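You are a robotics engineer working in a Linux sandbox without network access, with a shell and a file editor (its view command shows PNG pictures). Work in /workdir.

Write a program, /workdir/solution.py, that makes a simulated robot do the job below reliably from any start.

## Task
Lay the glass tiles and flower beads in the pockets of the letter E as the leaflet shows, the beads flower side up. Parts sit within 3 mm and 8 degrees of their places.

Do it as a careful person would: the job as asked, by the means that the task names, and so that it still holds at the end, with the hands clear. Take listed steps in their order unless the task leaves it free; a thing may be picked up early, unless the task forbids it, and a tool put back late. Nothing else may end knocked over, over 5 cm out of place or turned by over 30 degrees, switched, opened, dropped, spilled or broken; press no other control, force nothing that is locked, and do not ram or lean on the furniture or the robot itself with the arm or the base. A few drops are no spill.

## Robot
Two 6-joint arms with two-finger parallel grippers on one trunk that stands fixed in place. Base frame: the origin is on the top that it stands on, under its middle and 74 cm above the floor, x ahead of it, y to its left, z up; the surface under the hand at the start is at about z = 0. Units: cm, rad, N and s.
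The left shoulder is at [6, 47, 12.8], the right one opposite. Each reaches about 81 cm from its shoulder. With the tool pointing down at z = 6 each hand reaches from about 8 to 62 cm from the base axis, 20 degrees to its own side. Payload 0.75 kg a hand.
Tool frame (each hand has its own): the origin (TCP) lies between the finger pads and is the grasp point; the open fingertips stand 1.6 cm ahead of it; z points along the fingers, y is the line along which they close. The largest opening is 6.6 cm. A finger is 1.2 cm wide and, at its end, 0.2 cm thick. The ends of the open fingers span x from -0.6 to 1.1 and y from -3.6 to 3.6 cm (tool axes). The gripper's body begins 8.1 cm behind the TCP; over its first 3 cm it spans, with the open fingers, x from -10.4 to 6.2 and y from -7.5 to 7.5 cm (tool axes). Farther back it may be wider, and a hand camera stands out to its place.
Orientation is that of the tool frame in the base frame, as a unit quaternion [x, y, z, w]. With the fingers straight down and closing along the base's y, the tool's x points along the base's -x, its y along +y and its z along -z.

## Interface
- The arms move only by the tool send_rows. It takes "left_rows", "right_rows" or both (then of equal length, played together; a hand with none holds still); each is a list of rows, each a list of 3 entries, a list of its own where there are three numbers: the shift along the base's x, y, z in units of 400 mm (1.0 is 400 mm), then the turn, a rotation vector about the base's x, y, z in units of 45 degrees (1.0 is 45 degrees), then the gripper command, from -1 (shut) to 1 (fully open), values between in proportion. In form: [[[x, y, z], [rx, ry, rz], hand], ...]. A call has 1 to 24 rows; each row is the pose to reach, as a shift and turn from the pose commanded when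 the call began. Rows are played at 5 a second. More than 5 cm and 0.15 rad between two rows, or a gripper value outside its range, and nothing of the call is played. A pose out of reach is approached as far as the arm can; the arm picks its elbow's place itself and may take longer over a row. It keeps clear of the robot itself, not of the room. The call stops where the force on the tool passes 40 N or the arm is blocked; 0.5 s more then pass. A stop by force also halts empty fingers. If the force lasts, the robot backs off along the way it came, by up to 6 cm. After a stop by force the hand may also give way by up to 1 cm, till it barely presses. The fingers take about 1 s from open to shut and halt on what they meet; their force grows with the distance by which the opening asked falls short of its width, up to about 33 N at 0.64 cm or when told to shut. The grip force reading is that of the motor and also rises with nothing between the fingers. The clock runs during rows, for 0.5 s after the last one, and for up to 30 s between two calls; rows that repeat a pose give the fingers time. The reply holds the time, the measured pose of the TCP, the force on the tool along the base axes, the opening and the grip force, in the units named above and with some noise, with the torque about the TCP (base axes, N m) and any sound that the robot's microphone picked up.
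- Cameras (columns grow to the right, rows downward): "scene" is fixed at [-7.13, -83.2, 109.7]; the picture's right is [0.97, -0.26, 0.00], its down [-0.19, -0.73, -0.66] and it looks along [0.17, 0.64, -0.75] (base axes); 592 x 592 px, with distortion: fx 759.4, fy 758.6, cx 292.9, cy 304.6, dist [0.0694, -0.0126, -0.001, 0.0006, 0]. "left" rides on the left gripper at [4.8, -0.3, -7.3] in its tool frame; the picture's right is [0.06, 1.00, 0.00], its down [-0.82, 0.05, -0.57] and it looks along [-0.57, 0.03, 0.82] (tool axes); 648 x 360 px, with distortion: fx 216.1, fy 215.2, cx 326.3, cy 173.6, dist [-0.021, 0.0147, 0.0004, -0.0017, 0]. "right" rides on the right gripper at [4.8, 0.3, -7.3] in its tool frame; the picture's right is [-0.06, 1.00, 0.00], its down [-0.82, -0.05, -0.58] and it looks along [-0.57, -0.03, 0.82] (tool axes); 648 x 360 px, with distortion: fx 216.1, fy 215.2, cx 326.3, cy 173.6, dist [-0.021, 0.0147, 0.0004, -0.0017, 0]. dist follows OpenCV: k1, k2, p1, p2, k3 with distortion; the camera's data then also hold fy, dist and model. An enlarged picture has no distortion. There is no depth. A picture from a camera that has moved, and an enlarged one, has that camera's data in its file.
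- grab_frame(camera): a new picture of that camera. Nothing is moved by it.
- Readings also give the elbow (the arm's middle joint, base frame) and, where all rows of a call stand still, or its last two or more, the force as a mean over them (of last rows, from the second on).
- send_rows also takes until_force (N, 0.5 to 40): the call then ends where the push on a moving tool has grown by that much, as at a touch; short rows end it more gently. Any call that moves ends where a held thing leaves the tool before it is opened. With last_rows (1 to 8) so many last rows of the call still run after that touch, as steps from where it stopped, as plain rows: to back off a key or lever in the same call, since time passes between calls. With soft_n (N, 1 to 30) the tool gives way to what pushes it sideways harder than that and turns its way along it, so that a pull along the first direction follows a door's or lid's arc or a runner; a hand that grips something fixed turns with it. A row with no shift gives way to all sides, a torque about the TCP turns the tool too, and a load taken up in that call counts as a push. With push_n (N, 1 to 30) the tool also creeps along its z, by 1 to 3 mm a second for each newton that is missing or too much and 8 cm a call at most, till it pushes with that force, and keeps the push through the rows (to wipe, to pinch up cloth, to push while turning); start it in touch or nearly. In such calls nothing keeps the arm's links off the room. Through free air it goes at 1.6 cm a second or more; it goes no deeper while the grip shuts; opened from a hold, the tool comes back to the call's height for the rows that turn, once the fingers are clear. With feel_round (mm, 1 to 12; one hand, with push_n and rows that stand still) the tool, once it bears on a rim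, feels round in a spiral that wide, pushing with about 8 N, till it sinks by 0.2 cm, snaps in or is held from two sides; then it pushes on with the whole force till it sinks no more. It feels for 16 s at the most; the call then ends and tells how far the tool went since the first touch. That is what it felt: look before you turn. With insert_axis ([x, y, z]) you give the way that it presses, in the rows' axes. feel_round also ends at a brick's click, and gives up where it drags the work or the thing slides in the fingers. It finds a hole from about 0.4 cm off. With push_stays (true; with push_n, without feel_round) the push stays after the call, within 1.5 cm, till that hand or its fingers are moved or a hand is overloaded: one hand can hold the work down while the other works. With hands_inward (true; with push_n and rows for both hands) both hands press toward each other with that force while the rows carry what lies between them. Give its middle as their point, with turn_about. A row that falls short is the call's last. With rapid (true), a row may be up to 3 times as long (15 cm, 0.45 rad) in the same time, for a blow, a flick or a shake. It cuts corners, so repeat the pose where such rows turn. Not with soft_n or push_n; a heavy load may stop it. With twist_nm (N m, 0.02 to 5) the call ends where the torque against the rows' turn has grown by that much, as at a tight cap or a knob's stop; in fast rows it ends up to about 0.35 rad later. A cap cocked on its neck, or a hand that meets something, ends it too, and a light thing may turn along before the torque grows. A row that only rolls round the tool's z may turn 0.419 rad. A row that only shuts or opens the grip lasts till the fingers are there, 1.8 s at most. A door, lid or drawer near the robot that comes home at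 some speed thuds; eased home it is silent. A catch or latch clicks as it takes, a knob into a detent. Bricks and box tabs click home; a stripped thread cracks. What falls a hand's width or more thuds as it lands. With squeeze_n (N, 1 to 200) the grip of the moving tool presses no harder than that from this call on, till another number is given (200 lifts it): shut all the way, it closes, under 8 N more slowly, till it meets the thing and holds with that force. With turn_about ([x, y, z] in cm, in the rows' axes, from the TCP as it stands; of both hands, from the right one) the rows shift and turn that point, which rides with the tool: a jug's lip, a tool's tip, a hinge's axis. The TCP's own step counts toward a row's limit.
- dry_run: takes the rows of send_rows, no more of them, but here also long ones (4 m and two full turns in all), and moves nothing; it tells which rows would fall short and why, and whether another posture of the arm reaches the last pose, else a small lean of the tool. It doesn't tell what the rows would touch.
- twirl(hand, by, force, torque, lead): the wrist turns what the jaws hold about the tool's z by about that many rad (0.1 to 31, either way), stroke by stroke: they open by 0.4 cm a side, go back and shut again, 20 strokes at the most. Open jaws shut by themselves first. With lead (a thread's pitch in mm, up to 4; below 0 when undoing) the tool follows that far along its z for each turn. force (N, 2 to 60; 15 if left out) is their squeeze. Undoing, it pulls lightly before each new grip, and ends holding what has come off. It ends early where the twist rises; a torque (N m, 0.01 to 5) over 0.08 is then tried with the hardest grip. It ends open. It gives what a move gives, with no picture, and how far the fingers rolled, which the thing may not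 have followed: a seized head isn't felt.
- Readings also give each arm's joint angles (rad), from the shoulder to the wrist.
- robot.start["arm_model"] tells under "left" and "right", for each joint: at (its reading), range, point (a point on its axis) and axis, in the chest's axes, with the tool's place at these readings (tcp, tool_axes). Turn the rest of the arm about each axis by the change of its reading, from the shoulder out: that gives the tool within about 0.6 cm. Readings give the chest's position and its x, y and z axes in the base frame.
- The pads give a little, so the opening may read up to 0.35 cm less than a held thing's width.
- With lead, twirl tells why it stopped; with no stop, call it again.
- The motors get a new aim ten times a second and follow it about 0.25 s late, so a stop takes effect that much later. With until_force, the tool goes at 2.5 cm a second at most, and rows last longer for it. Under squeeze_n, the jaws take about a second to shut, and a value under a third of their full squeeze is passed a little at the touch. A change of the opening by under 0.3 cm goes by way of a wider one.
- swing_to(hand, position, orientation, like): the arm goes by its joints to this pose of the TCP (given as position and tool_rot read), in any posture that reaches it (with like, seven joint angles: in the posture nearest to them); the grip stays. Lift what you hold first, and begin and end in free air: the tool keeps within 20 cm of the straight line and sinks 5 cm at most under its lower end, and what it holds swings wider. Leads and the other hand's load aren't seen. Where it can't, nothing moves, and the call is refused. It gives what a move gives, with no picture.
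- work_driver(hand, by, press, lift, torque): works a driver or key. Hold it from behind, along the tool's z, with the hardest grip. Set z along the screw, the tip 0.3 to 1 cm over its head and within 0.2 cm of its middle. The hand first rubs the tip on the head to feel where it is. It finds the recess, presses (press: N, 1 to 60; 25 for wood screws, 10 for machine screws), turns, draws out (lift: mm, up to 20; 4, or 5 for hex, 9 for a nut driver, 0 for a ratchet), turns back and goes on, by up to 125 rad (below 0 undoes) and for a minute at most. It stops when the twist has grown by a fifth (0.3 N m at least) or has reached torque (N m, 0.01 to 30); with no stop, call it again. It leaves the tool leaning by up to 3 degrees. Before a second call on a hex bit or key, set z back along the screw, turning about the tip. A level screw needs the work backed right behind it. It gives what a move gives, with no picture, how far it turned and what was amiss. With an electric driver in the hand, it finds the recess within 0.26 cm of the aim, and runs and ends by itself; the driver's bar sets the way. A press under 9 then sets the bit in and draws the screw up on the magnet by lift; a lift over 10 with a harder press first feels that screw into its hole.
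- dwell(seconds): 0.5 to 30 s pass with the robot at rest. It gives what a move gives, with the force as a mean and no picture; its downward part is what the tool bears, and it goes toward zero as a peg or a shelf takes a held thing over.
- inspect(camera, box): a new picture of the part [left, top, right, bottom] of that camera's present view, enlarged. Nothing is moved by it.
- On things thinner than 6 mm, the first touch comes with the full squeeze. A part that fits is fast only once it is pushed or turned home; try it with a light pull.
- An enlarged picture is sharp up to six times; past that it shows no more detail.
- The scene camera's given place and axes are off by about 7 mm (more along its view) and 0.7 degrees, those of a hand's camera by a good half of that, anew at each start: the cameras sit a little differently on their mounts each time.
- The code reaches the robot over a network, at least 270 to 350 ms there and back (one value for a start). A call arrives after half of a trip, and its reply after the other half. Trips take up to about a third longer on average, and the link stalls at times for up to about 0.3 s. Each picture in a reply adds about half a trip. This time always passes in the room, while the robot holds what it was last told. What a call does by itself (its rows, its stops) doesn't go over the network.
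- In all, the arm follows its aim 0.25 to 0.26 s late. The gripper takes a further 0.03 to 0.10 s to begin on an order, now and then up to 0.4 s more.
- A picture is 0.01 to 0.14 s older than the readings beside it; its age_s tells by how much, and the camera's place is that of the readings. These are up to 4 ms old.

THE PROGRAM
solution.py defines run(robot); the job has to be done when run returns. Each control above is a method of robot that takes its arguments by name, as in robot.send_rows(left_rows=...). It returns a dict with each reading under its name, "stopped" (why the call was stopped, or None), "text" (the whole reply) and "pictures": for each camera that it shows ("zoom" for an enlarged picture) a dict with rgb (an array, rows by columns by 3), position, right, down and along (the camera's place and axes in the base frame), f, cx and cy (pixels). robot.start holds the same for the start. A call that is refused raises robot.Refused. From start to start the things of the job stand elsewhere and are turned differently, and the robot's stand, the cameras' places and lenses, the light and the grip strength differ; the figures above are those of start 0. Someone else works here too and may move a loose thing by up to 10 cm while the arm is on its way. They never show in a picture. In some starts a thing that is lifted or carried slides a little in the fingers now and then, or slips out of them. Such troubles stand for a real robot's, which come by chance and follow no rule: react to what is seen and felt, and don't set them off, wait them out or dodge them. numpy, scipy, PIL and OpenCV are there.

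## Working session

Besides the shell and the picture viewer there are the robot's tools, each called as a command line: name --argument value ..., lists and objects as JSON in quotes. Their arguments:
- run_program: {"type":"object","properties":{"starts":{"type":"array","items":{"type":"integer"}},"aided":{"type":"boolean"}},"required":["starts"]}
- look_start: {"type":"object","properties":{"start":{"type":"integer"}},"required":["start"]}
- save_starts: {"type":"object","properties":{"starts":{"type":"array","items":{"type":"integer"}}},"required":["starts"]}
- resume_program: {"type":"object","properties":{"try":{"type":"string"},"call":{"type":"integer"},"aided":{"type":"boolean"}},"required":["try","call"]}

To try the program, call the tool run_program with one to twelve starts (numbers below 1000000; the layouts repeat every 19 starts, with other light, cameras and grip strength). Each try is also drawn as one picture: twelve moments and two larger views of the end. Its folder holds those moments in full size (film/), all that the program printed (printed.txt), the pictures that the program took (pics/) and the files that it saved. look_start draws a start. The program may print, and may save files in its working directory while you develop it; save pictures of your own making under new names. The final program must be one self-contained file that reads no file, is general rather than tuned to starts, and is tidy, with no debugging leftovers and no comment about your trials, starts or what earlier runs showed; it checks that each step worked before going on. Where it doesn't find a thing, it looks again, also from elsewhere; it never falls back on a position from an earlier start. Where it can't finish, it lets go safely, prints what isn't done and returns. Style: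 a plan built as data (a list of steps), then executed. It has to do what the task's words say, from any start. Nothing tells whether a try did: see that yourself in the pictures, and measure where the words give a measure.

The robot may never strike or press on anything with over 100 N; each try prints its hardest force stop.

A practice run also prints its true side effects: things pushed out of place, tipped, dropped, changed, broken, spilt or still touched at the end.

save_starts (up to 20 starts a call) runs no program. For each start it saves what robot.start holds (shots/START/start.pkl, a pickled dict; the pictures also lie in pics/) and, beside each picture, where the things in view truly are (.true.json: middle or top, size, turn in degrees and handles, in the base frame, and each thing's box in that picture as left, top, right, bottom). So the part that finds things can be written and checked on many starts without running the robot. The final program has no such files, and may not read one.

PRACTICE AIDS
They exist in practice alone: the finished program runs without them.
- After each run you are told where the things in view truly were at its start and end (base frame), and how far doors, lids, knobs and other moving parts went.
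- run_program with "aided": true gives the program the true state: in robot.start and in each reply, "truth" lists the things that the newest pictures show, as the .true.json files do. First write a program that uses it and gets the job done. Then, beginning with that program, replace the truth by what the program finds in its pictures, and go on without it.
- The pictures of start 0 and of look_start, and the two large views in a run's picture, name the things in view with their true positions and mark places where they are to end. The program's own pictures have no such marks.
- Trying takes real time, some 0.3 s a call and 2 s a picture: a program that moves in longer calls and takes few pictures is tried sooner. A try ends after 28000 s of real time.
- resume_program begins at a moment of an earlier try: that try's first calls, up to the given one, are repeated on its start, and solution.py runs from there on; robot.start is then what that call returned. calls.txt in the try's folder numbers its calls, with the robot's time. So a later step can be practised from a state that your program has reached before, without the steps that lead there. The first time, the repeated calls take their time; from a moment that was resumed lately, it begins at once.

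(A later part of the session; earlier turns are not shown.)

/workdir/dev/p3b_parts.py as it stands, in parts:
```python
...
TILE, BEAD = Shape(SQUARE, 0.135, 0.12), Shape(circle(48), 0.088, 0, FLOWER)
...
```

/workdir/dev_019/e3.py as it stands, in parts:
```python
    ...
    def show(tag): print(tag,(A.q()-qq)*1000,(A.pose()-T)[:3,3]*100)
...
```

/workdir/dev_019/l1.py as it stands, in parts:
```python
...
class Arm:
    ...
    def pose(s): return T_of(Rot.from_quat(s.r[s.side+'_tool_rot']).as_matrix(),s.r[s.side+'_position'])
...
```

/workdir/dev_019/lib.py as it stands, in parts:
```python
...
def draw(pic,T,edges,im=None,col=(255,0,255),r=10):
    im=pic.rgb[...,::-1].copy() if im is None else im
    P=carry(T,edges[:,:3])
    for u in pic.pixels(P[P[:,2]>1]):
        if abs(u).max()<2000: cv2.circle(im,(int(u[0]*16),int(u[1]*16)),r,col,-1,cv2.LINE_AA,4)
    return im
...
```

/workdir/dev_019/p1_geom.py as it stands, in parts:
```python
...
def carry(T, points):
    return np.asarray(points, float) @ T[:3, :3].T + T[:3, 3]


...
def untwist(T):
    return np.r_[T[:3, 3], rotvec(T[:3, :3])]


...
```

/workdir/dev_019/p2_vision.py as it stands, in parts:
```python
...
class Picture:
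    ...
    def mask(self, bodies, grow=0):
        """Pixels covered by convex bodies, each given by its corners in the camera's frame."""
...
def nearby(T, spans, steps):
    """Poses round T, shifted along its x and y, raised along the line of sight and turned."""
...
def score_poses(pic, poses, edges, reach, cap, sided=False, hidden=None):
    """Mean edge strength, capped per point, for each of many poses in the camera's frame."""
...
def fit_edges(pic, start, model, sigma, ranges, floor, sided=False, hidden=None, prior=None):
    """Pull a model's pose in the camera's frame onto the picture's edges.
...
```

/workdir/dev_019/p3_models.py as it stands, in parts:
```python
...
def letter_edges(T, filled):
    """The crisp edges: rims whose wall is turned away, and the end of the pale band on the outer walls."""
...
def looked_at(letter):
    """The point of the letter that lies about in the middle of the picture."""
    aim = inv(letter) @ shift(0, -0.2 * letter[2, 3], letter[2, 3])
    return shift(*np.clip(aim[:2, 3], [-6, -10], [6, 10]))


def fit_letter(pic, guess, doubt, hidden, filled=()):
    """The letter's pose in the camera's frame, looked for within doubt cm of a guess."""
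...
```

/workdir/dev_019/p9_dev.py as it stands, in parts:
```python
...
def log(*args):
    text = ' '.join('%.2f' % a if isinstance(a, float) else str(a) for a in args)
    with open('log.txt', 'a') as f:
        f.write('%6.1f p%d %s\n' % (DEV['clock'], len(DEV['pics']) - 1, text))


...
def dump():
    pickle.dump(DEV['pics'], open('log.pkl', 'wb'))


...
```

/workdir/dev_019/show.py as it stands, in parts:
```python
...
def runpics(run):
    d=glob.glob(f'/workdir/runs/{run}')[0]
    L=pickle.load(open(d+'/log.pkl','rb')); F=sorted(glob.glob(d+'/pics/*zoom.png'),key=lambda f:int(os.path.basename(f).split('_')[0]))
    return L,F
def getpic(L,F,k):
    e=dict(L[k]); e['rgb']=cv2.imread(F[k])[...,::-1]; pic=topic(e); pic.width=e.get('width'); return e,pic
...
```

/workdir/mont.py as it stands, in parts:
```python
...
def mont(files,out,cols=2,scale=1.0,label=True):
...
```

```bash
cd /workdir && sed -n 272,415p dev/p6_job.py
```

```text
    def examine(self, colour, middle):
        """Fit a part of any attitude in two close pictures."""
        table, shape, found = self.table, shape_of(colour), []
        pics = [self.view(self.arms, middle, 6.5, turn, ASLANT / 2, AHEAD_BOX) for turn in (1.2, -1.2)]
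        for pic, second in (pics, pics[::-1]):
            hidden, hidden_second = pic.mask(pic.fingers, 2), second.mask(second.fingers, 2)
            sight = next((spot for spot in table.strays(pic, colour, middle) if norm(spot - middle) < 2.5), middle)
            for fit in fit_anyhow(pic, inv(pic.pose) @ shift(*sight), shape, hidden):
                place = pic.pose @ fit.pose
                if (table.can_lie(place, shape) and outlined(pic, fit.pose, shape, hidden) > 0.8
                        and part_colour(pic, fit.pose, shape, hidden) == colour):
                    other = fit_edges(second, inv(second.pose) @ place, shape.edges, (0.15, 0.15, 0.15, 0.02, 0.02, 0.02),
                                      (8, 5, 3, 2), 0.02, hidden=hidden_second)
                    upright = face_up(pic, fit.pose, shape) or face_up(second, other.pose, shape)
                    found.append(((fit.score + other.score) / 2, place, upright))
        score, place, upright = max(found, key=lambda match: match[0], default=(0, np.eye(4), False))
        log('NOTE examine', colour, middle, score, carry(place, [0, 0, 0.6]), np.degrees([tilt_of(place), yaw_of(place)]), upright)  # DEV
        if score < 0.42 or any(norm((place - other)[:3, 3]) < 0.8 for other in table.places(colour)):
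            return None
        part = Part(colour, place)
        part.measured, part.astray, part.upright = True, True, upright
        table.loose = [other for other in table.loose if other.measured or other.distance(place[:2, 3]) > 2] + [part]
        return part

    # choosing

    def picks(self, part):
        """The holds on a loose part. A tile in a tight place may also be taken off its middle."""
        period = np.pi if tilt_of(part.pose) > 0.6 else part.shape.period if part.measured else np.pi / 4
        lack = self.table.obstacles(but=part)
        found = holds(self.arms, part.pose, period, lack)
        if (found and found[0].cost < 2.5) or part.shape.round or part.astray:
            return found
        return holds(self.arms, part.pose, period, lack, (0, 0.6, -0.6))

    def drops(self, pocket):
        return holds(self.arms, self.table.seat(pocket), shape_of(COLOURS[pocket]).period, self.table.obstacles(letter=False))

    def choose(self, pocket):
        """The loose part for this pocket that leaves the best ones for the other pockets of its colour."""
        colour = COLOURS[pocket]
        if not self.listed(colour):
            self.search(colour)
        parts = self.listed(colour)
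        pockets = [pocket] + [p for p in COLOURS if COLOURS[p] == colour and p != pocket and p not in self.table.filled]
        picks, drops = [self.picks(part) for part in parts], [self.drops(p) for p in pockets]
        costs = np.array([[effort(pick, drop) + 3 * part.failures for part, pick in zip(parts, picks)] for drop in drops])
        log('choose', pocket, colour, costs.round(1).tolist())  # DEV
        costs[0] -= 2 * NO_WAY
        return parts[linear_sum_assignment(costs)[1][0]]

    def ways(self, part, pocket):
        """The holds on a part, the best first, each with whether it serves the pocket too."""
        picks, drops = self.picks(part), self.drops(pocket)
        direct = [(cost, pick, True) for cost, pick, _ in pairs(picks, drops)]
        relayed = [(pick.cost + RELAY_COST + (drops[0].cost if drops else 0), pick, False) for pick in picks]
        ways = {}
        for _, pick, serves in sorted(direct + relayed, key=lambda way: way[0] + 4 * part.shuns(way[1])):
            ways.setdefault(id(pick), (pick, serves))
        return list(ways.values())

    # handling

    def fetch(self, pocket):
        """Choose a part for a pocket, look at it closely and pick it up."""
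        if self.lost:
            self.find_lost()
        part = next((part for part in self.table.loose if part.astray), None) or self.choose(pocket)
        if part.astray and part.upright and part.colour == COLOURS[pocket] and self.table.holds(pocket, part.pose):
            self.table.loose.remove(part)
            return self.table.filled.append(pocket)
        part.failures += 1
        if not part.astray and not self.look_over(part, pocket):
            return
        for hold, serves in self.ways(part, pocket)[:8]:
            hold.arm.opening = hold.opening
            if self.go(hold.arm, shift(*rot_z(yaw_of(hold.tip)) @ [hold.offset, 0, 2.4]) @ hold.tip):
                part.shunned.append(yaw_of(hold.tip))
                self.reach_round(part, hold)
                return self.lift(part, hold.arm, serves and not part.astray)
        part.astray = False
        raise Trouble('the part is out of reach')

    def look_over(self, part, pocket):
        """Measure a part and what stands round it from close by. Tells whether it is there and suits the pocket."""
        table, ways, part.measured = self.table, self.ways(part, pocket), False
        if part.failures > 4:
            self.strike_off(part)
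            return False
        pic = self.view([ways[0][0].arm] if ways else self.arms, part.pose[:3, 3] + [0, 0, 0.6], 8)
        if table.from_letter(part.pose[:3, 3]) < 4:
            self.track_letter(pic, 1.0)
        self.note_parts(pic, part)
        if not self.measure(pic, part, 1.0):
            return False
        part.tray = Overview(pic, TRAY_HIGH, 0.12, table.covered(pic)).tray_beside(part.pose[:2, 3])
        if part.tray is not None: log('  tray', (inv(part.tray) @ part.pose)[:2, 3] - TRAY_HALF)  # DEV
        return part.colour == COLOURS[pocket]

    def sight_part(self, part, hold, doubt):
        """Look at a part from between the fingers, and tell where their tips have to go."""
        if not self.measure(hold.arm.look(CLOSE_BOX), part, doubt):
            raise Trouble('the part is not where it was')
        return grip_pose(part.pose, yaw_of(part.pose), hold.lean, hold.offset)

    def reach_round(self, part, hold):
        """Lower the fingers round a part, looking as they go down. If they rest on something, they are narrowed."""
        arm = hold.arm
        log('pick', arm.side, part.colour, part.pose[:3, 3], arm.polar(hold.tip), hold.cost, hold.opening, "NOTE offset" * bool(hold.offset))  # DEV
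        part.pose = turned_like(part.pose, yaw_of(hold.tip), part.shape.period)
        tip = self.sight_part(part, hold, 0.9)
        arm.step(shift(z=1.1) @ tip, turn=True)
        for opening, leeway in ((hold.opening, 0.13), (NARROW - 0.1, 0.32)):
            arm.opening = opening
            arm.settle(shift(z=1.0) @ tip, (opening - 2.2) / 5, 0.4, 3)
            if (arm.tip() - tip)[2, 3] > 1.45:
                raise Trouble('something is in the way of the fingers')
            for _ in range(2):
                arm.settle(tip, 0.2, 0.09, 2)
                tip = self.sight_part(part, hold, 0.3)
                miss = (arm.tip() - tip)[:3, 3]
                log('  grip miss', miss * 10)  # DEV
                if norm(miss[:2]) < 0.3 and -0.13 < miss[2] < leeway:
                    return
            log('NOTE second descent')  # DEV
        raise Trouble('the fingers do not get round the part')

    def lift(self, part, arm, ready):
        """Shut the fingers, which squares the part to them, and lift it."""
        arm.grip(SHUT)
        if arm.width > 2 * PART_HALF + 0.05:
            arm.grip(ROOMY)
            raise Trouble('the fingers have caught more than the part')
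        self.table.loose.remove(part)
        self.load, part.arm, part.ready, part.failures = part, arm, ready, 0
        x, _, z = carry(part.held, [0, 0, PART_HIGH / 2])
        part.seen = arm.tip_in_camera @ pose(rot_y(np.pi + part.lean), (x, 0, z)) @ shift(z=-PART_HIGH / 2)
        log('  shut', arm.width, deg(pose(rot_y(np.pi)) @ part.held))  # DEV
        arm.step(shift(z=2.5) @ arm.tip())
        self.check_load()

    def check_load(self):
        """Make sure that the part is still held, and see how it sits in the fingers."""
        part = self.load
```

```bash
cd /workdir && cat dev/t_seat3.py; echo ------; cat dev/inject.py; echo ------; cat rep.py; echo -----; ls; ls runs 2>/dev/null | tail -30
```

```text
exec(open('/workdir/dev/t_seat.py').read().split("def test(")[0])
DEV={}
def test(pic,seat,shape,hidden):
    f=fit_seated(pic,seat,shape,hidden); view=inv(seat)[:3,3]
    return (*DEV['seat'][:2],np.degrees(np.arccos(view[2]/norm(view))),pic.f/norm(view))
if __name__=='__main__':
    C=sum([cases(r) for r in sys.argv[1:]],[])
    with Pool() as P: R=np.array(P.map(one,C,8))
    pickle.dump((C,R),open('/tmp/seat3.pkl','wb'))
    bad=np.array([c[3] for c in C])
    for b in (False,True):
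        for lo,hi in ((0,10),(10,18),(18,26),(26,36),(36,90)):
            r=R[(bad==b)&(R[:,2]>=lo)&(R[:,2]<hi)]
            if len(r): print(b,lo,hi,len(r),'lead',np.quantile(r[:,1],[0,.05,.25,.5,.75,.95,1]),'s0',np.quantile(r[:,0],[0,.05,.5,.95,1]))
------
# practice only: let parts fall or hang on the rim
rng = np.random.default_rng(int(abs(time.time() * 1000)) % 2 ** 31)
INJ = dict(done=set(), mode=None)
_insert, _send, _sight = Job.insert, Arm.send, Job.sight_pocket
def let_fall(arm):
    for g in (2 * 3.0 / 6.6 - 1, -1):
        arm.reading = arm.robot.send_rows(**{arm.side + '_rows': [[[0, 0, 0], [0, 0, 0], g]] * 2})
    arm.width = arm.reading[arm.side + '_grip_width']
    log('NOTE INJECT', INJ['mode'], arm.tip()[:3, 3], arm.width); INJ['mode'] = None
def insert(self, pocket):
    if pocket not in INJ['done']:
        INJ['done'].add(pocket); INJ['mode'] = rng.choice(MODES)
    return _insert(self, pocket)
def send(self, aims, touching=False):
    if INJ['mode'] == 'transit' and len(aims) > 4:
        _send(self, aims[:rng.integers(2, len(aims))], touching); let_fall(self); raise Trouble('injected slip')
    return _send(self, aims, touching)
def sight(self, pocket, doubt):
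    seat, miss = _sight(self, pocket, doubt); arm = self.load.arm if self.load else None
    if INJ['mode'] == 'over':
        a = rng.uniform(0, 6.3); arm.step(self.bringing(seat @ shift(*rng.uniform(0, 1.5) * rot_z(a)[:2, 0]), 2.0)); let_fall(arm); raise Trouble('injected slip')
    if INJ['mode'] == 'rim' and miss[2] < 1.1:
        a = rng.uniform(0, 6.3); arm.step(self.bringing(seat @ shift(*rng.uniform(0.2, 0.45) * rot_z(a)[:2, 0]), 0.6, turn=False))
        log('NOTE INJECT rim'); INJ['mode'] = None
        self.release(2.9); self.table.filled.append(pocket); self.seated(arm.look(WIDE_BOX), [pocket]) or self.confirm(pocket); raise Trouble('injection passed the check')
    return seat, miss
MODES = ['transit', 'over', 'rim', 'rim']
Job.insert, Arm.send, Job.sight_pocket = insert, send, sight
------
import sys,glob,re,numpy as np
for d in sorted(glob.glob(f'/workdir/runs/{sys.argv[1]}*')):
    L=open(d+'/log.txt').read().splitlines(); print('##',d.split('/')[-1],'seated',sum('SEATED' in l for l in L),'miss',sum('MISS' in l for l in L),'held',sum(' held ' in l for l in L),L[-1][:40]); step=''
    for l in L:
        if '=====' in l: step=l.split('=====')[1].replace(' lay the ','').replace(' of row','').replace(' column','')
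        if re.search(r'TROUBLE|SHORT|no route|set down|Traceback|NOTE'+(sys.argv[2] if len(sys.argv)>2 else ''),l): print('  ',step,'|',' '.join(l.split())[:150])
-----
a1.py
a2.py
a3.py
a4.py
a5.py
build.py
dev
dev_011
dev_014
dev_019
drift.py
m1.py
mont.py
pics
push.py
rep.py
runs
shots
solution.py
start0
swings.py
011_start1
011_start12
011_start3
011_start4
011_start7
012_start0
012_start12
012_start4
013_start4
014_start0
014_start12
014_start2
014_start6
015_start2
015_start4
016_start10
016_start13
016_start14
016_start16
016_start18
016_start21
016_start8
017_start18
018_start18
019_start11
019_start27
019_start32
019_start33
019_start35
019_start40
```

```bash
cd /workdir && cat dev/t_seat.py; echo ------; cat dev/show.py; echo -----; ls dev; grep -n "SEATED\|letter\|NOTE\|=====\|TROUBLE" runs/019_start35/log.txt | sed -n '/p218 /,/p232 /p' | cut -c1-170 | head -70
```

```text
exec(open('/workdir/dev/show.py').read().split("if __name__")[0])
import re
from multiprocessing import Pool
cv2.setNumThreads(1)
COLOURS={p:c for c,ps in [('green', [(0, 0), (0, 2), (3, 2), (6, 0), (6, 2)]),('yellow', [(0, 1), (2, 0), (4, 0), (6, 1)]),('blue', [(3, 0), (3, 3)]), ('red', [(0, 3), (6, 3)]),('white', [(1, 0), (3, 1), (5, 0)])] for p in ps}
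BAD={'015_start4':{(3,2):(67,612),(3,0):(232,999),(5,0):(388,999),(0,3):(265,271),(6,3):(298,304)},
     '015_start2':{(0,0):(21,516),(6,0):(61,451),(6,2):(74,999),(1,0):(217,999),(3,1):(224,999),(0,1):(82,88),(6,3):(0,0)}}
def cases(run):
    out=[]
    for l in open(f'/workdir/runs/{run}/log.txt'):
        m=re.match(r'\s*[\d.]+ p(\d+) SEATED\? \((\d), (\d)\)',l)
        if m:
            k,p=int(m[1]),(int(m[2]),int(m[3])); a,b=BAD.get(run,{}).get(p,(-1,-1))
            if (a,b)!=(0,0): out.append((run,k,p,a<=k<b))
    return out
CACHE={}
def prep(run,k,p):
    if run not in CACHE: CACHE[run]=runpics(run)
    e,pic=getpic(*CACHE[run],k)
    fit=fit_letter(pic,inv(pic.pose)@e['letter'],0.5,pic.mask(pic.fingers,3),e['filled'])
    return pic,fit.pose@seat_in_letter(p),shape_of(COLOURS[p]),pic.mask(pic.fingers,2)
def one(c):
    run,k,p,bad=c; pic,seat,shape,hidden=prep(run,k,p)
    return test(pic,seat,shape,hidden)
def test(pic,seat,shape,hidden):
    flatfit=fit_part(pic, seat, shape.sunk, (0.15, 0.15, 0, 0.12), (0.1, 0.1, 0.002, 0.002, 0.002, 0.1), hidden)
    model=shape.sunk.details
    base=flatfit.pose@flat(0,0,0,np.angle(petals(pic,flatfit.pose))/8 if shape.round else 0)
    ranges=(3,2,2); fine=max(1.0,0.03*pic.f/norm(seat[:3,3]))
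    f0=fit_edges(pic,base,model,(0.05,0.05,0.02,0.003,0.003,0.05),ranges,0.02,hidden=hidden)
    best=None
    for a in np.arange(8)*np.pi/4:
        T=pose(base[:3,:3],seat[:3,3])@shift(z=0.22+PART_HIGH)@twist([0,0,0,0.23*np.cos(a),0.23*np.sin(a),0])@shift(z=-PART_HIGH)
        poses=nearby(T,(0.5,0.5,0,0.0 if shape.round else 0.13),(0.06,0.06,1,0.06))[0]
        s=score_poses(pic,poses,model(T),1.3*fine,0.2,hidden=hidden)
        f=fit_edges(pic,poses[np.argmax(s)],model,(0.2,0.2,0.02,0.01,0.01,0.05),ranges,0.02,hidden=hidden)
        if best is None or f.score>best.score: best=f
    free=[fit_edges(pic,f.pose,model,(0.3,0.3,0.1,0.2,0.2,0.1),(3,2,2,2,2),0.02,hidden=hidden) for f in (f0,best)]
    fr=max(free,key=lambda f:f.score)
    view=inv(seat)[:3,3]
    return f0.score,best.score,fr.score,np.degrees(tilt_of(inv(seat)@fr.pose)),np.degrees(tilt_of(inv(seat)@best.pose)),pic.f/norm(view),np.degrees(np.arccos(view[2]/norm(view)))
if __name__=='__main__':
    C=sum([cases(r) for r in sys.argv[1:]],[])
    with Pool() as P: R=np.array(P.map(one,C,8))
    pickle.dump((C,R),open('/tmp/seat.pkl','wb'))
    bad=np.array([c[3] for c in C]); col=np.array([COLOURS[c[2]] for c in C])
    for c in sorted(set(col)):
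        for b in (False,True):
            r=R[(bad==b)&(col==c)]
            if len(r): print(c,b,len(r),'d',np.quantile(r[:,0]-r[:,1],[0,.05,.25,.5,.75,.95,1]),'s0',np.quantile(r[:,0],[0,.05,.5,.95,1]),'tilt',np.quantile(r[:,3],[0,.05,.5,.95,1]).round())
------
# usage: show.py RUN cols scale idx...   (overlay of the program's knowledge when the picture was taken)
import os
os.environ['PARTS']='p0_head p1_geom p2_vision p3_models p3b_parts p4_arm p5_table'
exec(open('/workdir/dev/lib.py').read())
def log(*a): pass
def runpics(run):
    d=glob.glob(f'/workdir/runs/{run}')[0]
    L=pickle.load(open(d+'/log.pkl','rb')); F=sorted(glob.glob(d+'/pics/*zoom.png'),key=lambda f:int(os.path.basename(f).split('_')[0]))
    return L,F
def getpic(L,F,k):
    e=dict(L[k]); e['rgb']=cv2.imread(F[k])[...,::-1]; pic=topic(e); pic.width=e.get('width'); return e,pic
if __name__=='__main__':
    L,F=runpics(sys.argv[1]); ims=[]
    for k in sys.argv[4:]:
        raw=k.endswith('r'); k=int(k.rstrip('r'))
        e,pic=getpic(L,F,k); im=pic.rgb[...,::-1].copy()
        if not raw:
            if e['letter'] is not None:
                T=inv(pic.pose)@e['letter']; draw(pic,T,letter_edges(T,e['filled']),im)
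            for c,P,m in e['loose']:
                T=inv(pic.pose)@P; draw(pic,T,shape_of(c).outline(T),im,(0,255,255) if m else (255,255,0),8)
        cv2.putText(im,'%d t%.0f'%(k,e['clock']),(3,16),0,0.6,(0,0,255),2); ims.append(im)
    mont(ims,'/workdir/pics/v.png',int(sys.argv[2]),float(sys.argv[3]))
-----
b1.py
b2.py
c1.py
e2.py
e3.py
e4.py
ed.py
inject.py
k1.py
k2.py
k3.py
k4.py
l0.py
l1.py
lf.py
lib.py
o1.pkl
p0_head.py
p1_geom.py
p2_vision.py
p3_models.py
p3b_parts.py
p4_arm.py
p5_table.py
p6_job.py
p9_dev.py
probe_fr.py
probe_sh.py
q1.py
q2.py
q3.py
s1.py
s2.py
s3.py
s4.py
show.py
t1.py
t10.py
t11.py
t12.py
t2.py
t3.py
t4.py
t5.py
t6.py
t7.py
t8.py
t9.py
t_cal.py
t_cov.py
t_exam.py
t_hue.py
t_lost.py
t_lost2.py
t_meas.py
t_meas2.py
t_meas3.py
t_reach.py
t_seat.py
t_seat2.py
t_seat3.py
t_spots.py
t_tray.py
t_tray2.py
v1.py
v2.py
v3.py
801: 889.7 p218   letter 77 0.97 [ 3.94  1.68  0.12 -0.33  0.25 -0.04]
805: 891.5 p219   letter 69 0.99 [-0.   -0.13  0.11  0.03  0.11 -0.  ]
809: 893.3 p220   letter 68 1.00 [ 0.05 -0.1  -0.11 -0.03  0.18 -0.03]
813: 895.1 p221   letter 52 1.00 [ 0.3   0.1  -0.13  0.05  0.12 -0.03]
817: 899.9 p222   letter 79 0.98 [ 0.16 -0.31 -0.2   0.09  0.36 -0.12]
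818: 899.9 p222 SEATED? (1, 0) [ 0.66 -0.  ]
819: 899.9 p222 NOTE unconfirmed (1, 0)
822: 910.9 p223   letter 91 1.00 [-3.73  4.62 -5.53  0.38 -0.04  0.  ]
823: 910.9 p223 SEATED? (1, 0) [ 0.27 -0.21]
824: 910.9 p223 NOTE unconfirmed (1, 0)
826: 915.8 p224   letter 109 1.00 [ 1.63 -4.78 -0.82  0.34 -0.05 -0.12]
827: 915.8 p224 SEATED? (1, 0) [0.75 0.16] white 0.84 [ 0.92  0.02  0.21 -0.03  0.07  0.23] 0.08
828: 915.8 p224 ===== lay the white tile of row 4, column 2
854: 954.3 p230   letter 131 0.98 [-0.76 -1.92  0.13  0.   -0.11  0.15]
858: 956.2 p231   letter 86 1.00 [ 0.2  -0.34  0.1  -0.   -0.03 -0.02]
862: 957.9 p232   letter 85 1.00 [ 0.11 -0.03  0.08  0.   -0.01  0.01]
```

```bash
cd /workdir && cat > dev/t_lz.py <<'EOF'
import re,glob,numpy as np,sys
rows=[]
for d in sorted(glob.glob('runs/01[469]_*')):
    work=False
    for l in open(d+'/log.txt'):
        if '===== lay' in l: work=True
        m=re.match(r'\s*[\d.]+ p(\d+)\s+letter (\d+) ([\d.]+) \[(.*)\]',l)
        if m and work:
            v=list(map(float,m[4].split())); rows.append((d,int(m[1]),int(m[2]),float(m[3]),v))
V=np.array([r[4] for r in rows]); print(len(V))
for k in range(6): print(k,np.quantile(np.abs(V[:,k]),[.5,.9,.99,.997,1]).round(2))
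for r in rows:
    if abs(r[4][2])>2.8 or r[3]<0.8 or r[2]<35: print(r)
EOF
python3 dev/t_lz.py
```

```text
1898
0 [ 0.23  1.06  5.33 13.93 15.64]
1 [0.24 0.91 2.89 4.47 9.27]
2 [0.22 0.7  1.26 1.49 5.53]
3 [0.11 0.33 0.57 0.76 3.62]
4 [0.09 0.24 0.54 0.7  1.44]
5 [0.03 0.15 0.72 3.02 3.25]
('runs/014_start0', 158, 33, 1.0, [-0.45, 0.84, -0.32, 0.04, 0.21, -0.02])
('runs/014_start2', 35, 120, 0.78, [-1.05, 0.43, -0.97, 0.14, -0.31, -0.08])
('runs/014_start2', 41, 119, 0.76, [-0.74, 0.92, -1.25, 0.17, -0.26, -0.01])
('runs/014_start2', 43, 124, 0.79, [-1.08, 0.77, -1.27, 0.16, -0.24, 0.06])
('runs/014_start2', 47, 119, 0.77, [-1.09, 0.66, -1.26, 0.17, -0.27, -0.04])
('runs/014_start2', 358, 54, 0.75, [0.01, 0.05, 0.32, -0.42, 0.19, 0.18])
('runs/014_start2', 359, 44, 0.73, [-0.24, -0.3, -0.28, -0.4, -0.14, 0.01])
('runs/014_start2', 360, 32, 0.68, [-0.32, 0.04, 0.02, -0.14, 0.18, 0.05])
('runs/014_start2', 361, 32, 0.68, [0.24, -0.06, -0.05, -0.24, 0.16, -0.02])
('runs/014_start2', 362, 32, 0.68, [0.01, 0.12, 0.04, -0.28, 0.03, -0.02])
('runs/014_start2', 363, 33, 0.69, [0.24, -0.08, 0.02, -0.29, -0.0, -0.01])
('runs/014_start2', 364, 32, 0.68, [0.04, 0.06, 0.28, -0.28, 0.09, -0.02])
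('runs/014_start2', 365, 32, 0.68, [-0.0, -0.37, 0.12, -0.23, 0.07, 0.02])
('runs/014_start2', 366, 32, 0.68, [0.19, 0.1, 0.19, -0.25, -0.04, -0.02])
('runs/014_start2', 367, 31, 0.66, [0.23, -0.25, 0.12, -0.27, -0.02, -0.02])
('runs/014_start2', 368, 33, 0.62, [0.15, -0.14, 0.27, -0.31, -0.17, -0.0])
('runs/014_start2', 373, 45, 0.75, [0.44, -0.15, 0.43, -0.59, 0.09, -0.03])
('runs/014_start2', 374, 42, 0.72, [0.53, -0.34, 0.09, -0.39, 0.09, 0.09])
('runs/014_start2', 375, 33, 0.62, [-0.62, -0.06, -1.09, -1.3, -1.26, -0.18])
('runs/014_start2', 381, 44, 0.76, [-3.24, -0.58, 0.47, -0.44, 0.18, 0.01])
('runs/014_start2', 382, 31, 0.69, [3.93, -0.09, 0.24, -0.3, -0.0, 0.05])
('runs/014_start2', 383, 32, 0.7, [0.51, -0.09, 0.32, -0.23, 0.09, 0.01])
('runs/014_start2', 384, 33, 0.7, [-0.19, -0.63, 0.28, -0.33, -0.14, -0.03])
('runs/014_start2', 385, 33, 0.7, [0.37, -0.15, -0.05, -0.42, -0.27, -0.03])
('runs/014_start2', 386, 33, 0.7, [-0.48, -0.21, -0.27, -0.43, -0.5, 0.01])
('runs/014_start2', 387, 33, 0.7, [0.44, 0.64, 0.2, -0.27, -0.01, 0.02])
('runs/014_start2', 388, 33, 0.7, [-0.08, -0.24, 0.15, -0.21, 0.02, 0.04])
('runs/014_start2', 389, 32, 0.7, [0.13, -0.13, 0.07, -0.19, 0.04, 0.02])
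('runs/014_start2', 390, 32, 0.63, [-0.08, -0.14, 0.01, -0.23, -0.04, -0.01])
('runs/014_start2', 396, 49, 0.78, [0.17, -0.54, 0.23, -0.44, 0.17, 0.01])
('runs/014_start2', 397, 32, 0.73, [0.43, 0.0, 0.18, -0.47, -0.21, -0.02])
('runs/014_start2', 398, 32, 0.73, [0.17, -0.14, 0.08, -0.32, -0.09, 0.05])
('runs/014_start2', 399, 33, 0.75, [0.22, -0.43, 0.12, -0.48, -0.23, -0.01])
('runs/014_start2', 400, 33, 0.73, [0.31, -0.11, 0.26, -0.42, -0.0, 0.03])
('runs/014_start2', 401, 33, 0.73, [-0.04, -0.08, 0.3, -0.23, 0.04, -0.0])
('runs/014_start2', 402, 32, 0.71, [0.05, -0.27, 0.09, -0.27, -0.09, -0.01])
('runs/014_start2', 403, 34, 0.74, [0.31, -0.18, 0.2, -0.28, -0.04, 0.01])
('runs/014_start2', 404, 34, 0.74, [-0.11, -0.25, 0.29, -0.24, -0.08, -0.03])
('runs/014_start2', 405, 35, 0.76, [0.45, -0.27, 0.39, -0.19, 0.02, 0.01])
('runs/014_start2', 406, 32, 0.71, [0.63, -0.11, 0.25, -0.3, -0.07, -0.05])
('runs/014_start2', 407, 31, 0.7, [-0.1, -0.33, 0.3, -0.23, 0.03, 0.07])
('runs/014_start2', 409, 32, 0.73, [0.32, -0.09, -0.11, -0.26, 0.02, -0.03])
('runs/014_start2', 410, 32, 0.73, [-0.45, 0.09, 0.18, -0.21, -0.15, 0.01])
('runs/014_start2', 412, 33, 0.75, [0.63, 0.06, 0.2, -0.31, -0.0, -0.05])
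('runs/014_start2', 413, 49, 0.89, [3.83, -0.69, -3.71, -0.2, -0.23, 1.1])
('runs/014_start2', 420, 45, 0.76, [0.1, -0.02, 0.35, -0.05, 0.2, 0.06])
('runs/014_start2', 421, 46, 0.79, [0.43, -0.54, 0.0, -0.19, 0.1, -0.03])
('runs/014_start2', 423, 43, 0.77, [0.05, 0.15, 0.0, -0.17, -0.04, -0.02])
('runs/014_start2', 432, 29, 0.76, [-0.02, -0.21, 0.36, 0.04, 0.48, 0.1])
('runs/014_start2', 433, 26, 0.7, [-0.69, -0.3, 0.4, -0.18, 0.18, -0.08])
('runs/016_start13', 205, 34, 0.92, [-0.82, -0.23, 0.4, -0.13, 0.19, 0.12])
('runs/016_start13', 208, 34, 0.97, [1.16, -0.33, 0.23, -0.05, -0.05, 0.21])
('runs/016_start14', 179, 30, 0.94, [-0.13, 1.26, 0.82, 0.08, 0.16, 0.01])
('runs/016_start14', 183, 34, 0.89, [1.01, 1.02, 0.97, 0.09, 0.13, 0.03])
('runs/016_start14', 184, 34, 0.89, [0.89, 0.83, 1.0, 0.07, 0.14, 0.0])
('runs/016_start14', 185, 28, 0.97, [0.89, 0.9, 1.11, 0.06, 0.19, -0.12])
('runs/016_start14', 186, 33, 0.89, [1.79, 1.08, 1.32, 0.1, 0.22, -0.16])
('runs/016_start14', 187, 31, 0.94, [0.78, 1.26, 1.3, 0.06, 0.26, -0.02])
('runs/016_start14', 196, 34, 1.0, [0.3, -0.04, 0.28, 0.13, -0.06, -0.08])
('runs/016_start14', 271, 66, 0.97, [-0.35, 0.89, -4.31, 3.62, 0.07, -0.27])
('runs/019_start11', 155, 32, 1.0, [0.38, 0.2, 0.42, 0.2, 0.16, -0.06])
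('runs/019_start11', 176, 34, 0.97, [0.39, -0.15, -0.06, -0.04, 0.11, -0.05])
('runs/019_start33', 150, 32, 0.97, [1.19, 0.89, 0.97, 0.11, 0.22, -0.15])
('runs/019_start35', 223, 91, 1.0, [-3.73, 4.62, -5.53, 0.38, -0.04, 0.0])
('runs/019_start40', 150, 34, 1.0, [0.19, -0.34, 0.19, -0.05, 0.03, -0.01])
```

```bash
cd /workdir && grep -n "SEATED\|letter\|NOTE\|=====\|TROUBLE" runs/019_start35/log.txt | sed -n '/p253 /,/p257 /p' | cut -c1-170 | head -20; cat > dev/t_l223.py <<'EOF'
exec(open('/workdir/dev/show.py').read().split("if __name__")[0])
ims=[]
def deg(T): return untwist(T)*[10,10,10,57.3,57.3,57.3]
for run,k in (('019_start35',223),('019_start35',254),('016_start14',271),('014_start2',413)):
    e,pic=getpic(*runpics(run),k); guess=inv(pic.pose)@e['letter']; hidden=pic.mask(pic.fingers,3)
    fit=fit_letter(pic,guess,0.5,hidden,e['filled']); print(run,k,fit.found,fit.share,fit.score,deg(inv(guess)@fit.pose).round(2))
    per_cm=pic.f/norm((guess@looked_at(guess))[:3,3])
    ranges=[max(least, r * per_cm) for least, r in ((3, 0.4), (3, 0.25), (3, 0.15), (3, 0.08), (2, 0), (2, 0))]
    for sz in (0.5,0.1,0.03):
      for rr in (ranges,ranges[2:]):
        f=fit_edges(pic,guess,partial(letter_edges,filled=e['filled']),[1,1,sz,0.015,0.015,0.03],rr,0.1,True,hidden); print('   ',sz,f.found,round(f.share,2),round(f.score,2),deg(inv(guess)@f.pose).round(2))
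    im=pic.rgb[...,::-1].copy(); draw(pic,fit.pose,letter_edges(fit.pose,e['filled']),im,(0,0,255)); draw(pic,guess,letter_edges(guess,e['filled']),im,(0,255,0)); ims.append(im)
mont(ims,'/workdir/pics/v.png',2,1.0)
EOF
python3 dev/t_l223.py; cat dev/lib.py
```

```text
951:1017.4 p253   letter 101 0.99 [-2.08  0.05  1.03  0.39 -0.07  0.05]
952:1017.4 p253 SEATED? (6, 2) [0.65 0.03] green 0.74 [-0.48  0.62 -0.13 -0.02 -0.11 -0.4 ] 0.09
953:1017.4 p253 SEATED? (6, 1) [0.72 0.12] yellow 0.76 [0.71 0.22 0.13 0.01 0.05 0.09] 0.22
954:1017.4 p253 ===== put right the green tile of row 1, column 1
955:1017.4 p253 ===== put right the green tile of row 1, column 3
956:1017.4 p253 ===== put right the green tile of row 4, column 3
957:1017.4 p253 ===== put right the green tile of row 7, column 1
958:1017.4 p253 ===== put right the green tile of row 7, column 3
959:1017.4 p253 ===== put right the yellow tile of row 1, column 2
960:1017.4 p253 ===== put right the yellow tile of row 3, column 1
961:1017.4 p253 ===== put right the yellow tile of row 5, column 1
962:1017.4 p253 ===== put right the yellow tile of row 7, column 2
963:1017.4 p253 ===== put right the blue bead of row 4, column 1
964:1017.4 p253 ===== put right the blue bead of row 4, column 4
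965:1017.4 p253 NOTE unconfirmed (3, 3)
967:1021.0 p254   letter 117 0.92 [ 5.33 -2.85  1.28 -0.06  0.22  0.33]
968:1021.0 p254 SEATED? (3, 3) [ 0.38 -0.18]
969:1021.0 p254 NOTE unconfirmed (3, 3)
972:1031.7 p255   letter 106 0.98 [-0.58  0.19 -1.24  0.45 -0.36 -0.31]
973:1031.7 p255 SEATED? (3, 3) [0.78 0.32] blue 0.85 [-0.44 -0.29  0.2   0.08 -0.01 -0.  ] 0.85
019_start35 223 91 1.0 0.9392901081878754 [-3.73  4.62 -5.53  0.38 -0.04  0.  ]
    0.5 91 1.0 0.94 [-3.73  4.62 -5.53  0.39 -0.04  0.  ]
    0.5 87 1.0 0.91 [-0.37  0.83 -1.12  0.49 -0.12 -0.08]
    0.1 87 1.0 0.91 [-0.32  0.8  -1.02  0.47 -0.14 -0.06]
    0.1 87 1.0 0.91 [-0.32  0.8  -1.01  0.46 -0.15 -0.06]
    0.03 80 0.94 0.88 [ 0.84  0.66 -0.03  0.04  0.27  0.27]
    0.03 80 0.94 0.88 [ 0.84  0.67 -0.03  0.03  0.27  0.27]
019_start35 254 102 0.7338129496402878 0.5813650109540646 [ 2.31 -2.38  1.05 -0.34 -1.01 -0.71]
    0.5 106 0.9 0.7 [ 1.1  -1.35 -1.8   0.81 -0.5  -0.24]
    0.5 81 0.59 0.51 [ 0.13 -2.76  1.48 -0.26 -0.11 -0.01]
    0.1 107 0.9 0.68 [ 1.23 -1.45 -1.58  0.76 -0.65 -0.32]
    0.1 85 0.61 0.51 [-3.04 -1.9  -0.51  0.51 -0.12 -0.08]
    0.03 131 1.0 0.8 [ 2.99 -1.92 -0.48  0.5  -0.17 -0.08]
    0.03 85 0.61 0.51 [-2.87 -1.91 -0.42  0.48 -0.03 -0.04]
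016_start14 271 64 0.9552238805970149 0.9282838558269667 [-0.54  0.93  1.46  0.09  0.3  -0.26]
    0.5 64 0.96 0.93 [-0.54  0.93  1.46  0.09  0.3  -0.26]
    0.5 64 0.96 0.93 [-0.54  0.93  1.46  0.09  0.3  -0.26]
    0.1 63 0.94 0.91 [-0.57  0.9   0.6   0.59  0.23 -0.26]
    0.1 63 0.94 0.91 [-0.58  0.9   0.59  0.59  0.23 -0.26]
    0.03 64 0.96 0.92 [-0.6   0.9   0.08  0.88  0.18 -0.27]
    0.03 64 0.96 0.92 [-0.6   0.9   0.08  0.87  0.17 -0.27]
014_start2 413 68 0.9577464788732394 0.8744584660999846 [ 2.97 -0.95 -0.84 -1.48 -0.54  0.89]
    0.5 66 0.92 0.85 [ 3.84 -0.68 -3.71 -0.21 -0.22  1.1 ]
    0.5 68 0.96 0.87 [ 2.97 -0.95 -0.84 -1.48 -0.54  0.89]
    0.1 68 0.96 0.88 [ 2.93 -1.02 -0.47 -1.62 -0.4   0.98]
    0.1 68 0.96 0.88 [ 2.92 -1.01 -0.47 -1.62 -0.41  0.97]
    0.03 68 0.96 0.88 [ 2.9  -1.1  -0.11 -1.75 -0.24  1.09]
    0.03 68 0.96 0.88 [ 2.9  -1.09 -0.11 -1.75 -0.24  1.09]
import pickle,sys,time,glob,os
PARTS=os.environ.get('PARTS','p0_head p1_geom p2_vision p3_models').split()
for p in PARTS: exec(compile(open(f'/workdir/dev/{p}.py').read(),f'/workdir/dev/{p}.py','exec'))
sys.path.insert(0,'/workdir')
from mont import mont
np.set_printoptions(precision=2,suppress=True,linewidth=200)
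def draw(pic,T,edges,im=None,col=(255,0,255),r=10):
    im=pic.rgb[...,::-1].copy() if im is None else im
    P=carry(T,edges[:,:3])
    for u in pic.pixels(P[P[:,2]>1]):
        if abs(u).max()<2000: cv2.circle(im,(int(u[0]*16),int(u[1]*16)),r,col,-1,cv2.LINE_AA,4)
    return im
def topic(e):
    T=e['pose']
    pic=Picture(dict(rgb=e['rgb'],f=e['f'],cx=e['centre'][0],cy=e['centre'][1],right=T[:3,0],down=T[:3,1],along=T[:3,2],position=T[:3,3]))
    if 'tic' in e:
        pic.fingers=[carry(e['tic'],b) for b in finger_bodies(e['width'])]; pic.tip=e['tip']; pic.tool=e['tool']
    return pic
def load(pat='runs/007_*'):
    L=[]
    for r in sorted(glob.glob('/workdir/'+pat)):
        for e in pickle.load(open(r+'/log.pkl','rb')): e['run']=r.split('start')[-1]; L.append(e)
    return L
```

View /workdir/pics/v.png

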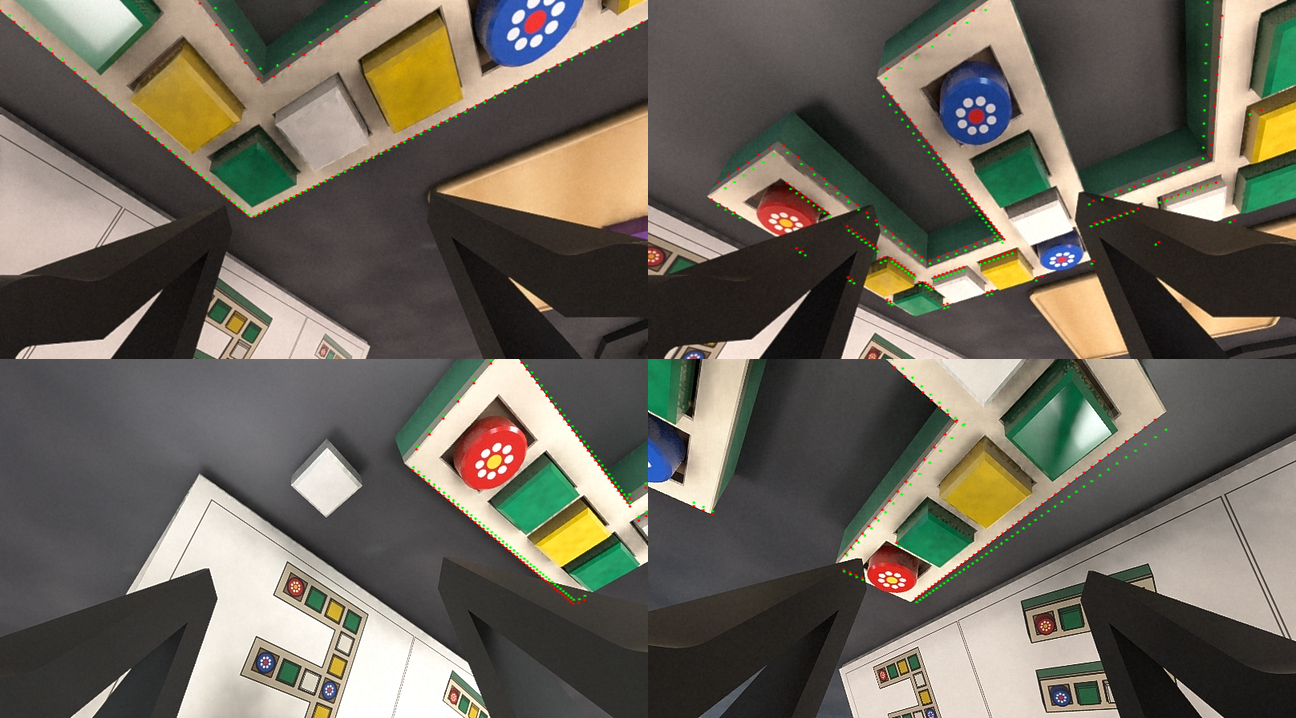

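```bash
cd /workdir && cat > dev/t_lz2.py <<'EOF'
exec(open('/workdir/dev/show.py').read().split("if __name__")[0])
import re
from multiprocessing import Pool
cv2.setNumThreads(1)
def deg(T): return untwist(T)*[10,10,10,57.3,57.3,57.3]
def fit_new(pic, guess, doubt, hidden, filled=()):
    pivot = looked_at(guess)
    per_cm = pic.f / norm((guess @ pivot)[:3, 3])
    step, careful = max(0.2, doubt / 10), doubt > 0.7
    poses = nearby(guess @ pivot, (doubt, doubt, 0, 0.11 * careful), (step, step, 1, 0.05))[0] @ inv(pivot)
    edges = letter_edges(guess, filled)
    scores = score_poses(pic, poses, edges[::2], max(1.5, 0.8 * step * per_cm), 0.4, True, hidden)
    sigma = [1, 1, 0.03, 0.008, 0.008, 0.03]
    ranges = [max(least, r * per_cm) for least, r in ((3, 0.4), (3, 0.25), (3, 0.15), (3, 0.08), (2, 0), (2, 0))]
    model = partial(letter_edges, filled=filled)
    fits = [fit_edges(pic, guess, model, sigma, ranges[k:], 0.1, True, hidden) for k in (0,2)]
    for _ in range(4 if careful else 1):
        start = poses[np.argmax(scores)]
        scores[norm(poses[:, :3, 3] - start[:3, 3], axis=1) < 0.6] = -1
        fits.append(fit_edges(pic, start, model, sigma, ranges, 0.1, True, hidden))
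    best = max(fits, key=lambda fit: fit.found * fit.share)
    return fit_edges(pic, best.pose, model, [1, 1, 0.15, 0.015, 0.015, 0.03], (2,2), 0.1, True, hidden)
CACHE={}
def one(c):
    run,k=c
    if run not in CACHE: CACHE[run]=runpics(run)
    if k>=len(CACHE[run][0]): return [np.nan]*16
    e,pic=getpic(*CACHE[run],k); guess=inv(pic.pose)@e['letter']
    hidden=pic.mask(pic.fingers+([carry(e['seen'],1.05*TILE.corners)] if e.get('seen') is not None else []),3)
    out=[]
    for f in (fit_letter,fit_new):
        fit=f(pic,guess,0.5,hidden,e['filled']); p=looked_at(guess)
        out+=[fit.found,fit.share,*deg(inv(guess@p)@fit.pose@p)]
    return out
if __name__=='__main__':
    C=[]
    for d in sorted(glob.glob('runs/01[69]_*')):
        work=False
        for l in open(d+'/log.txt'):
            if '===== lay' in l: work=True
            m=re.match(r'\s*[\d.]+ p(\d+)\s+letter (\d+)',l)
            if m and work: C.append((d.split('/')[1],int(m[1])))
    with Pool(2) as P: R=np.array(P.map(one,C,16))
    pickle.dump((C,R),open('/tmp/lz.pkl','wb'))
    for name,r in (('old',R[:,:8]),('new',R[:,8:])):
        print(name,'share',np.nanquantile(r[:,1],[0,.003,.01,.05,.5]),'z',np.nanquantile(np.abs(r[:,4]),[.5,.9,.99,.997,1]))
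    d=R[:,10:13]-R[:,2:5]
    print('diff',np.nanquantile(norm(d,axis=1),[.5,.9,.99,1]))
    for c,r in zip(C,R):
        if norm(r[10:13]-r[2:5])>0.7: print(c,r[:8].round(2),r[8:].round(2))
EOF
time python3 dev/t_lz2.py
```

```text
old share [0.31 0.83 0.86 0.91 0.99] z [0.25 0.68 1.2  1.45 5.22]
new share [0.29 0.84 0.86 0.91 0.99] z [0.25 0.68 1.2  1.36 1.51]
diff [0.01 0.05 0.85 6.81]
('016_start14', 195) [36.    1.   -0.22  0.2   0.15  0.02 -0.09 -0.01] [38.    1.   -1.47  0.19  0.05  0.08 -0.26 -0.06]
('016_start14', 321) [58.    1.   -0.04  0.52 -0.71 -0.15  0.06 -0.02] [56.    1.   -2.57  0.52 -0.69 -0.11  0.09 -0.02]
('016_start14', 322) [58.    1.   -0.01  0.86 -0.55 -0.09  0.07 -0.01] [57.    0.98 -1.93  0.86 -0.5  -0.11  0.1  -0.  ]
('016_start14', 324) [54.    1.   -0.04  0.59 -0.96 -0.02  0.04 -0.03] [55.    0.98 -4.91  0.58 -0.94 -0.03  0.04 -0.02]
('016_start18', 101) [88.    0.86  0.37 -0.16 -0.48  0.46  0.11 -0.01] [86.    0.84  0.48 -0.6   0.21 -0.2   0.09  0.13]
('019_start11', 91) [69.    0.92  2.75  0.17  0.59 -0.04 -0.04  0.12] [71.    0.93  2.91 -0.12 -0.15  0.03  0.26  0.14]
('019_start11', 93) [46.    0.81 -0.25  0.2   0.64  0.36 -0.03  0.05] [51.    0.91 -0.08 -0.14 -0.15  0.24 -0.21  0.05]
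('019_start11', 157) [75.    0.94  3.23 -2.59  2.84  0.06 -0.25 -0.43] [78.    0.95  0.02 -1.57  0.77  0.47 -0.37 -0.48]
('019_start11', 374) [87.    1.   -3.41  0.59  2.69  0.27 -0.71 -0.45] [89.    1.   -4.72  1.73  0.13 -0.13  0.21 -0.08]
('019_start11', 377) [118.     0.86  -4.45   2.    -0.85   0.05  -0.21  -0.48] [133.     1.    -2.74   1.55  -0.06  -0.32   0.32  -0.07]
('019_start11', 378) [83.    1.   -2.59 -0.31  0.34 -0.4   0.44  0.47] [77.    0.94 -3.68 -0.86  1.04  0.45 -0.43 -0.01]
('019_start33', 147) [35.    1.    0.04  1.26  1.13  0.11  0.24 -0.07] [32.    1.    1.04  1.26  1.12  0.18  0.04 -0.07]
('019_start33', 149) [36.    1.   -0.36  0.6   1.08  0.12  0.19 -0.02] [35.    1.    0.66  0.59  1.05  0.16  0.09 -0.04]
('019_start33', 150) [30.    0.97  0.32  0.79  0.99  0.1   0.22 -0.11] [30.    0.97  1.42  0.79  0.99  0.14  0.11 -0.19]
('019_start35', 223) [91.    1.   -3.74  4.62 -5.22  0.38 -0.04  0.  ] [87.    1.   -0.29  0.84 -0.73  0.48 -0.13 -0.07]
('019_start35', 254) [102.     0.73   2.54  -2.51   1.11  -0.34  -1.01  -0.71] [131.     1.     3.    -1.93  -0.31   0.52  -0.16  -0.09]
real	0m55.345s
user	1m44.536s
sys	0m2.536s
```

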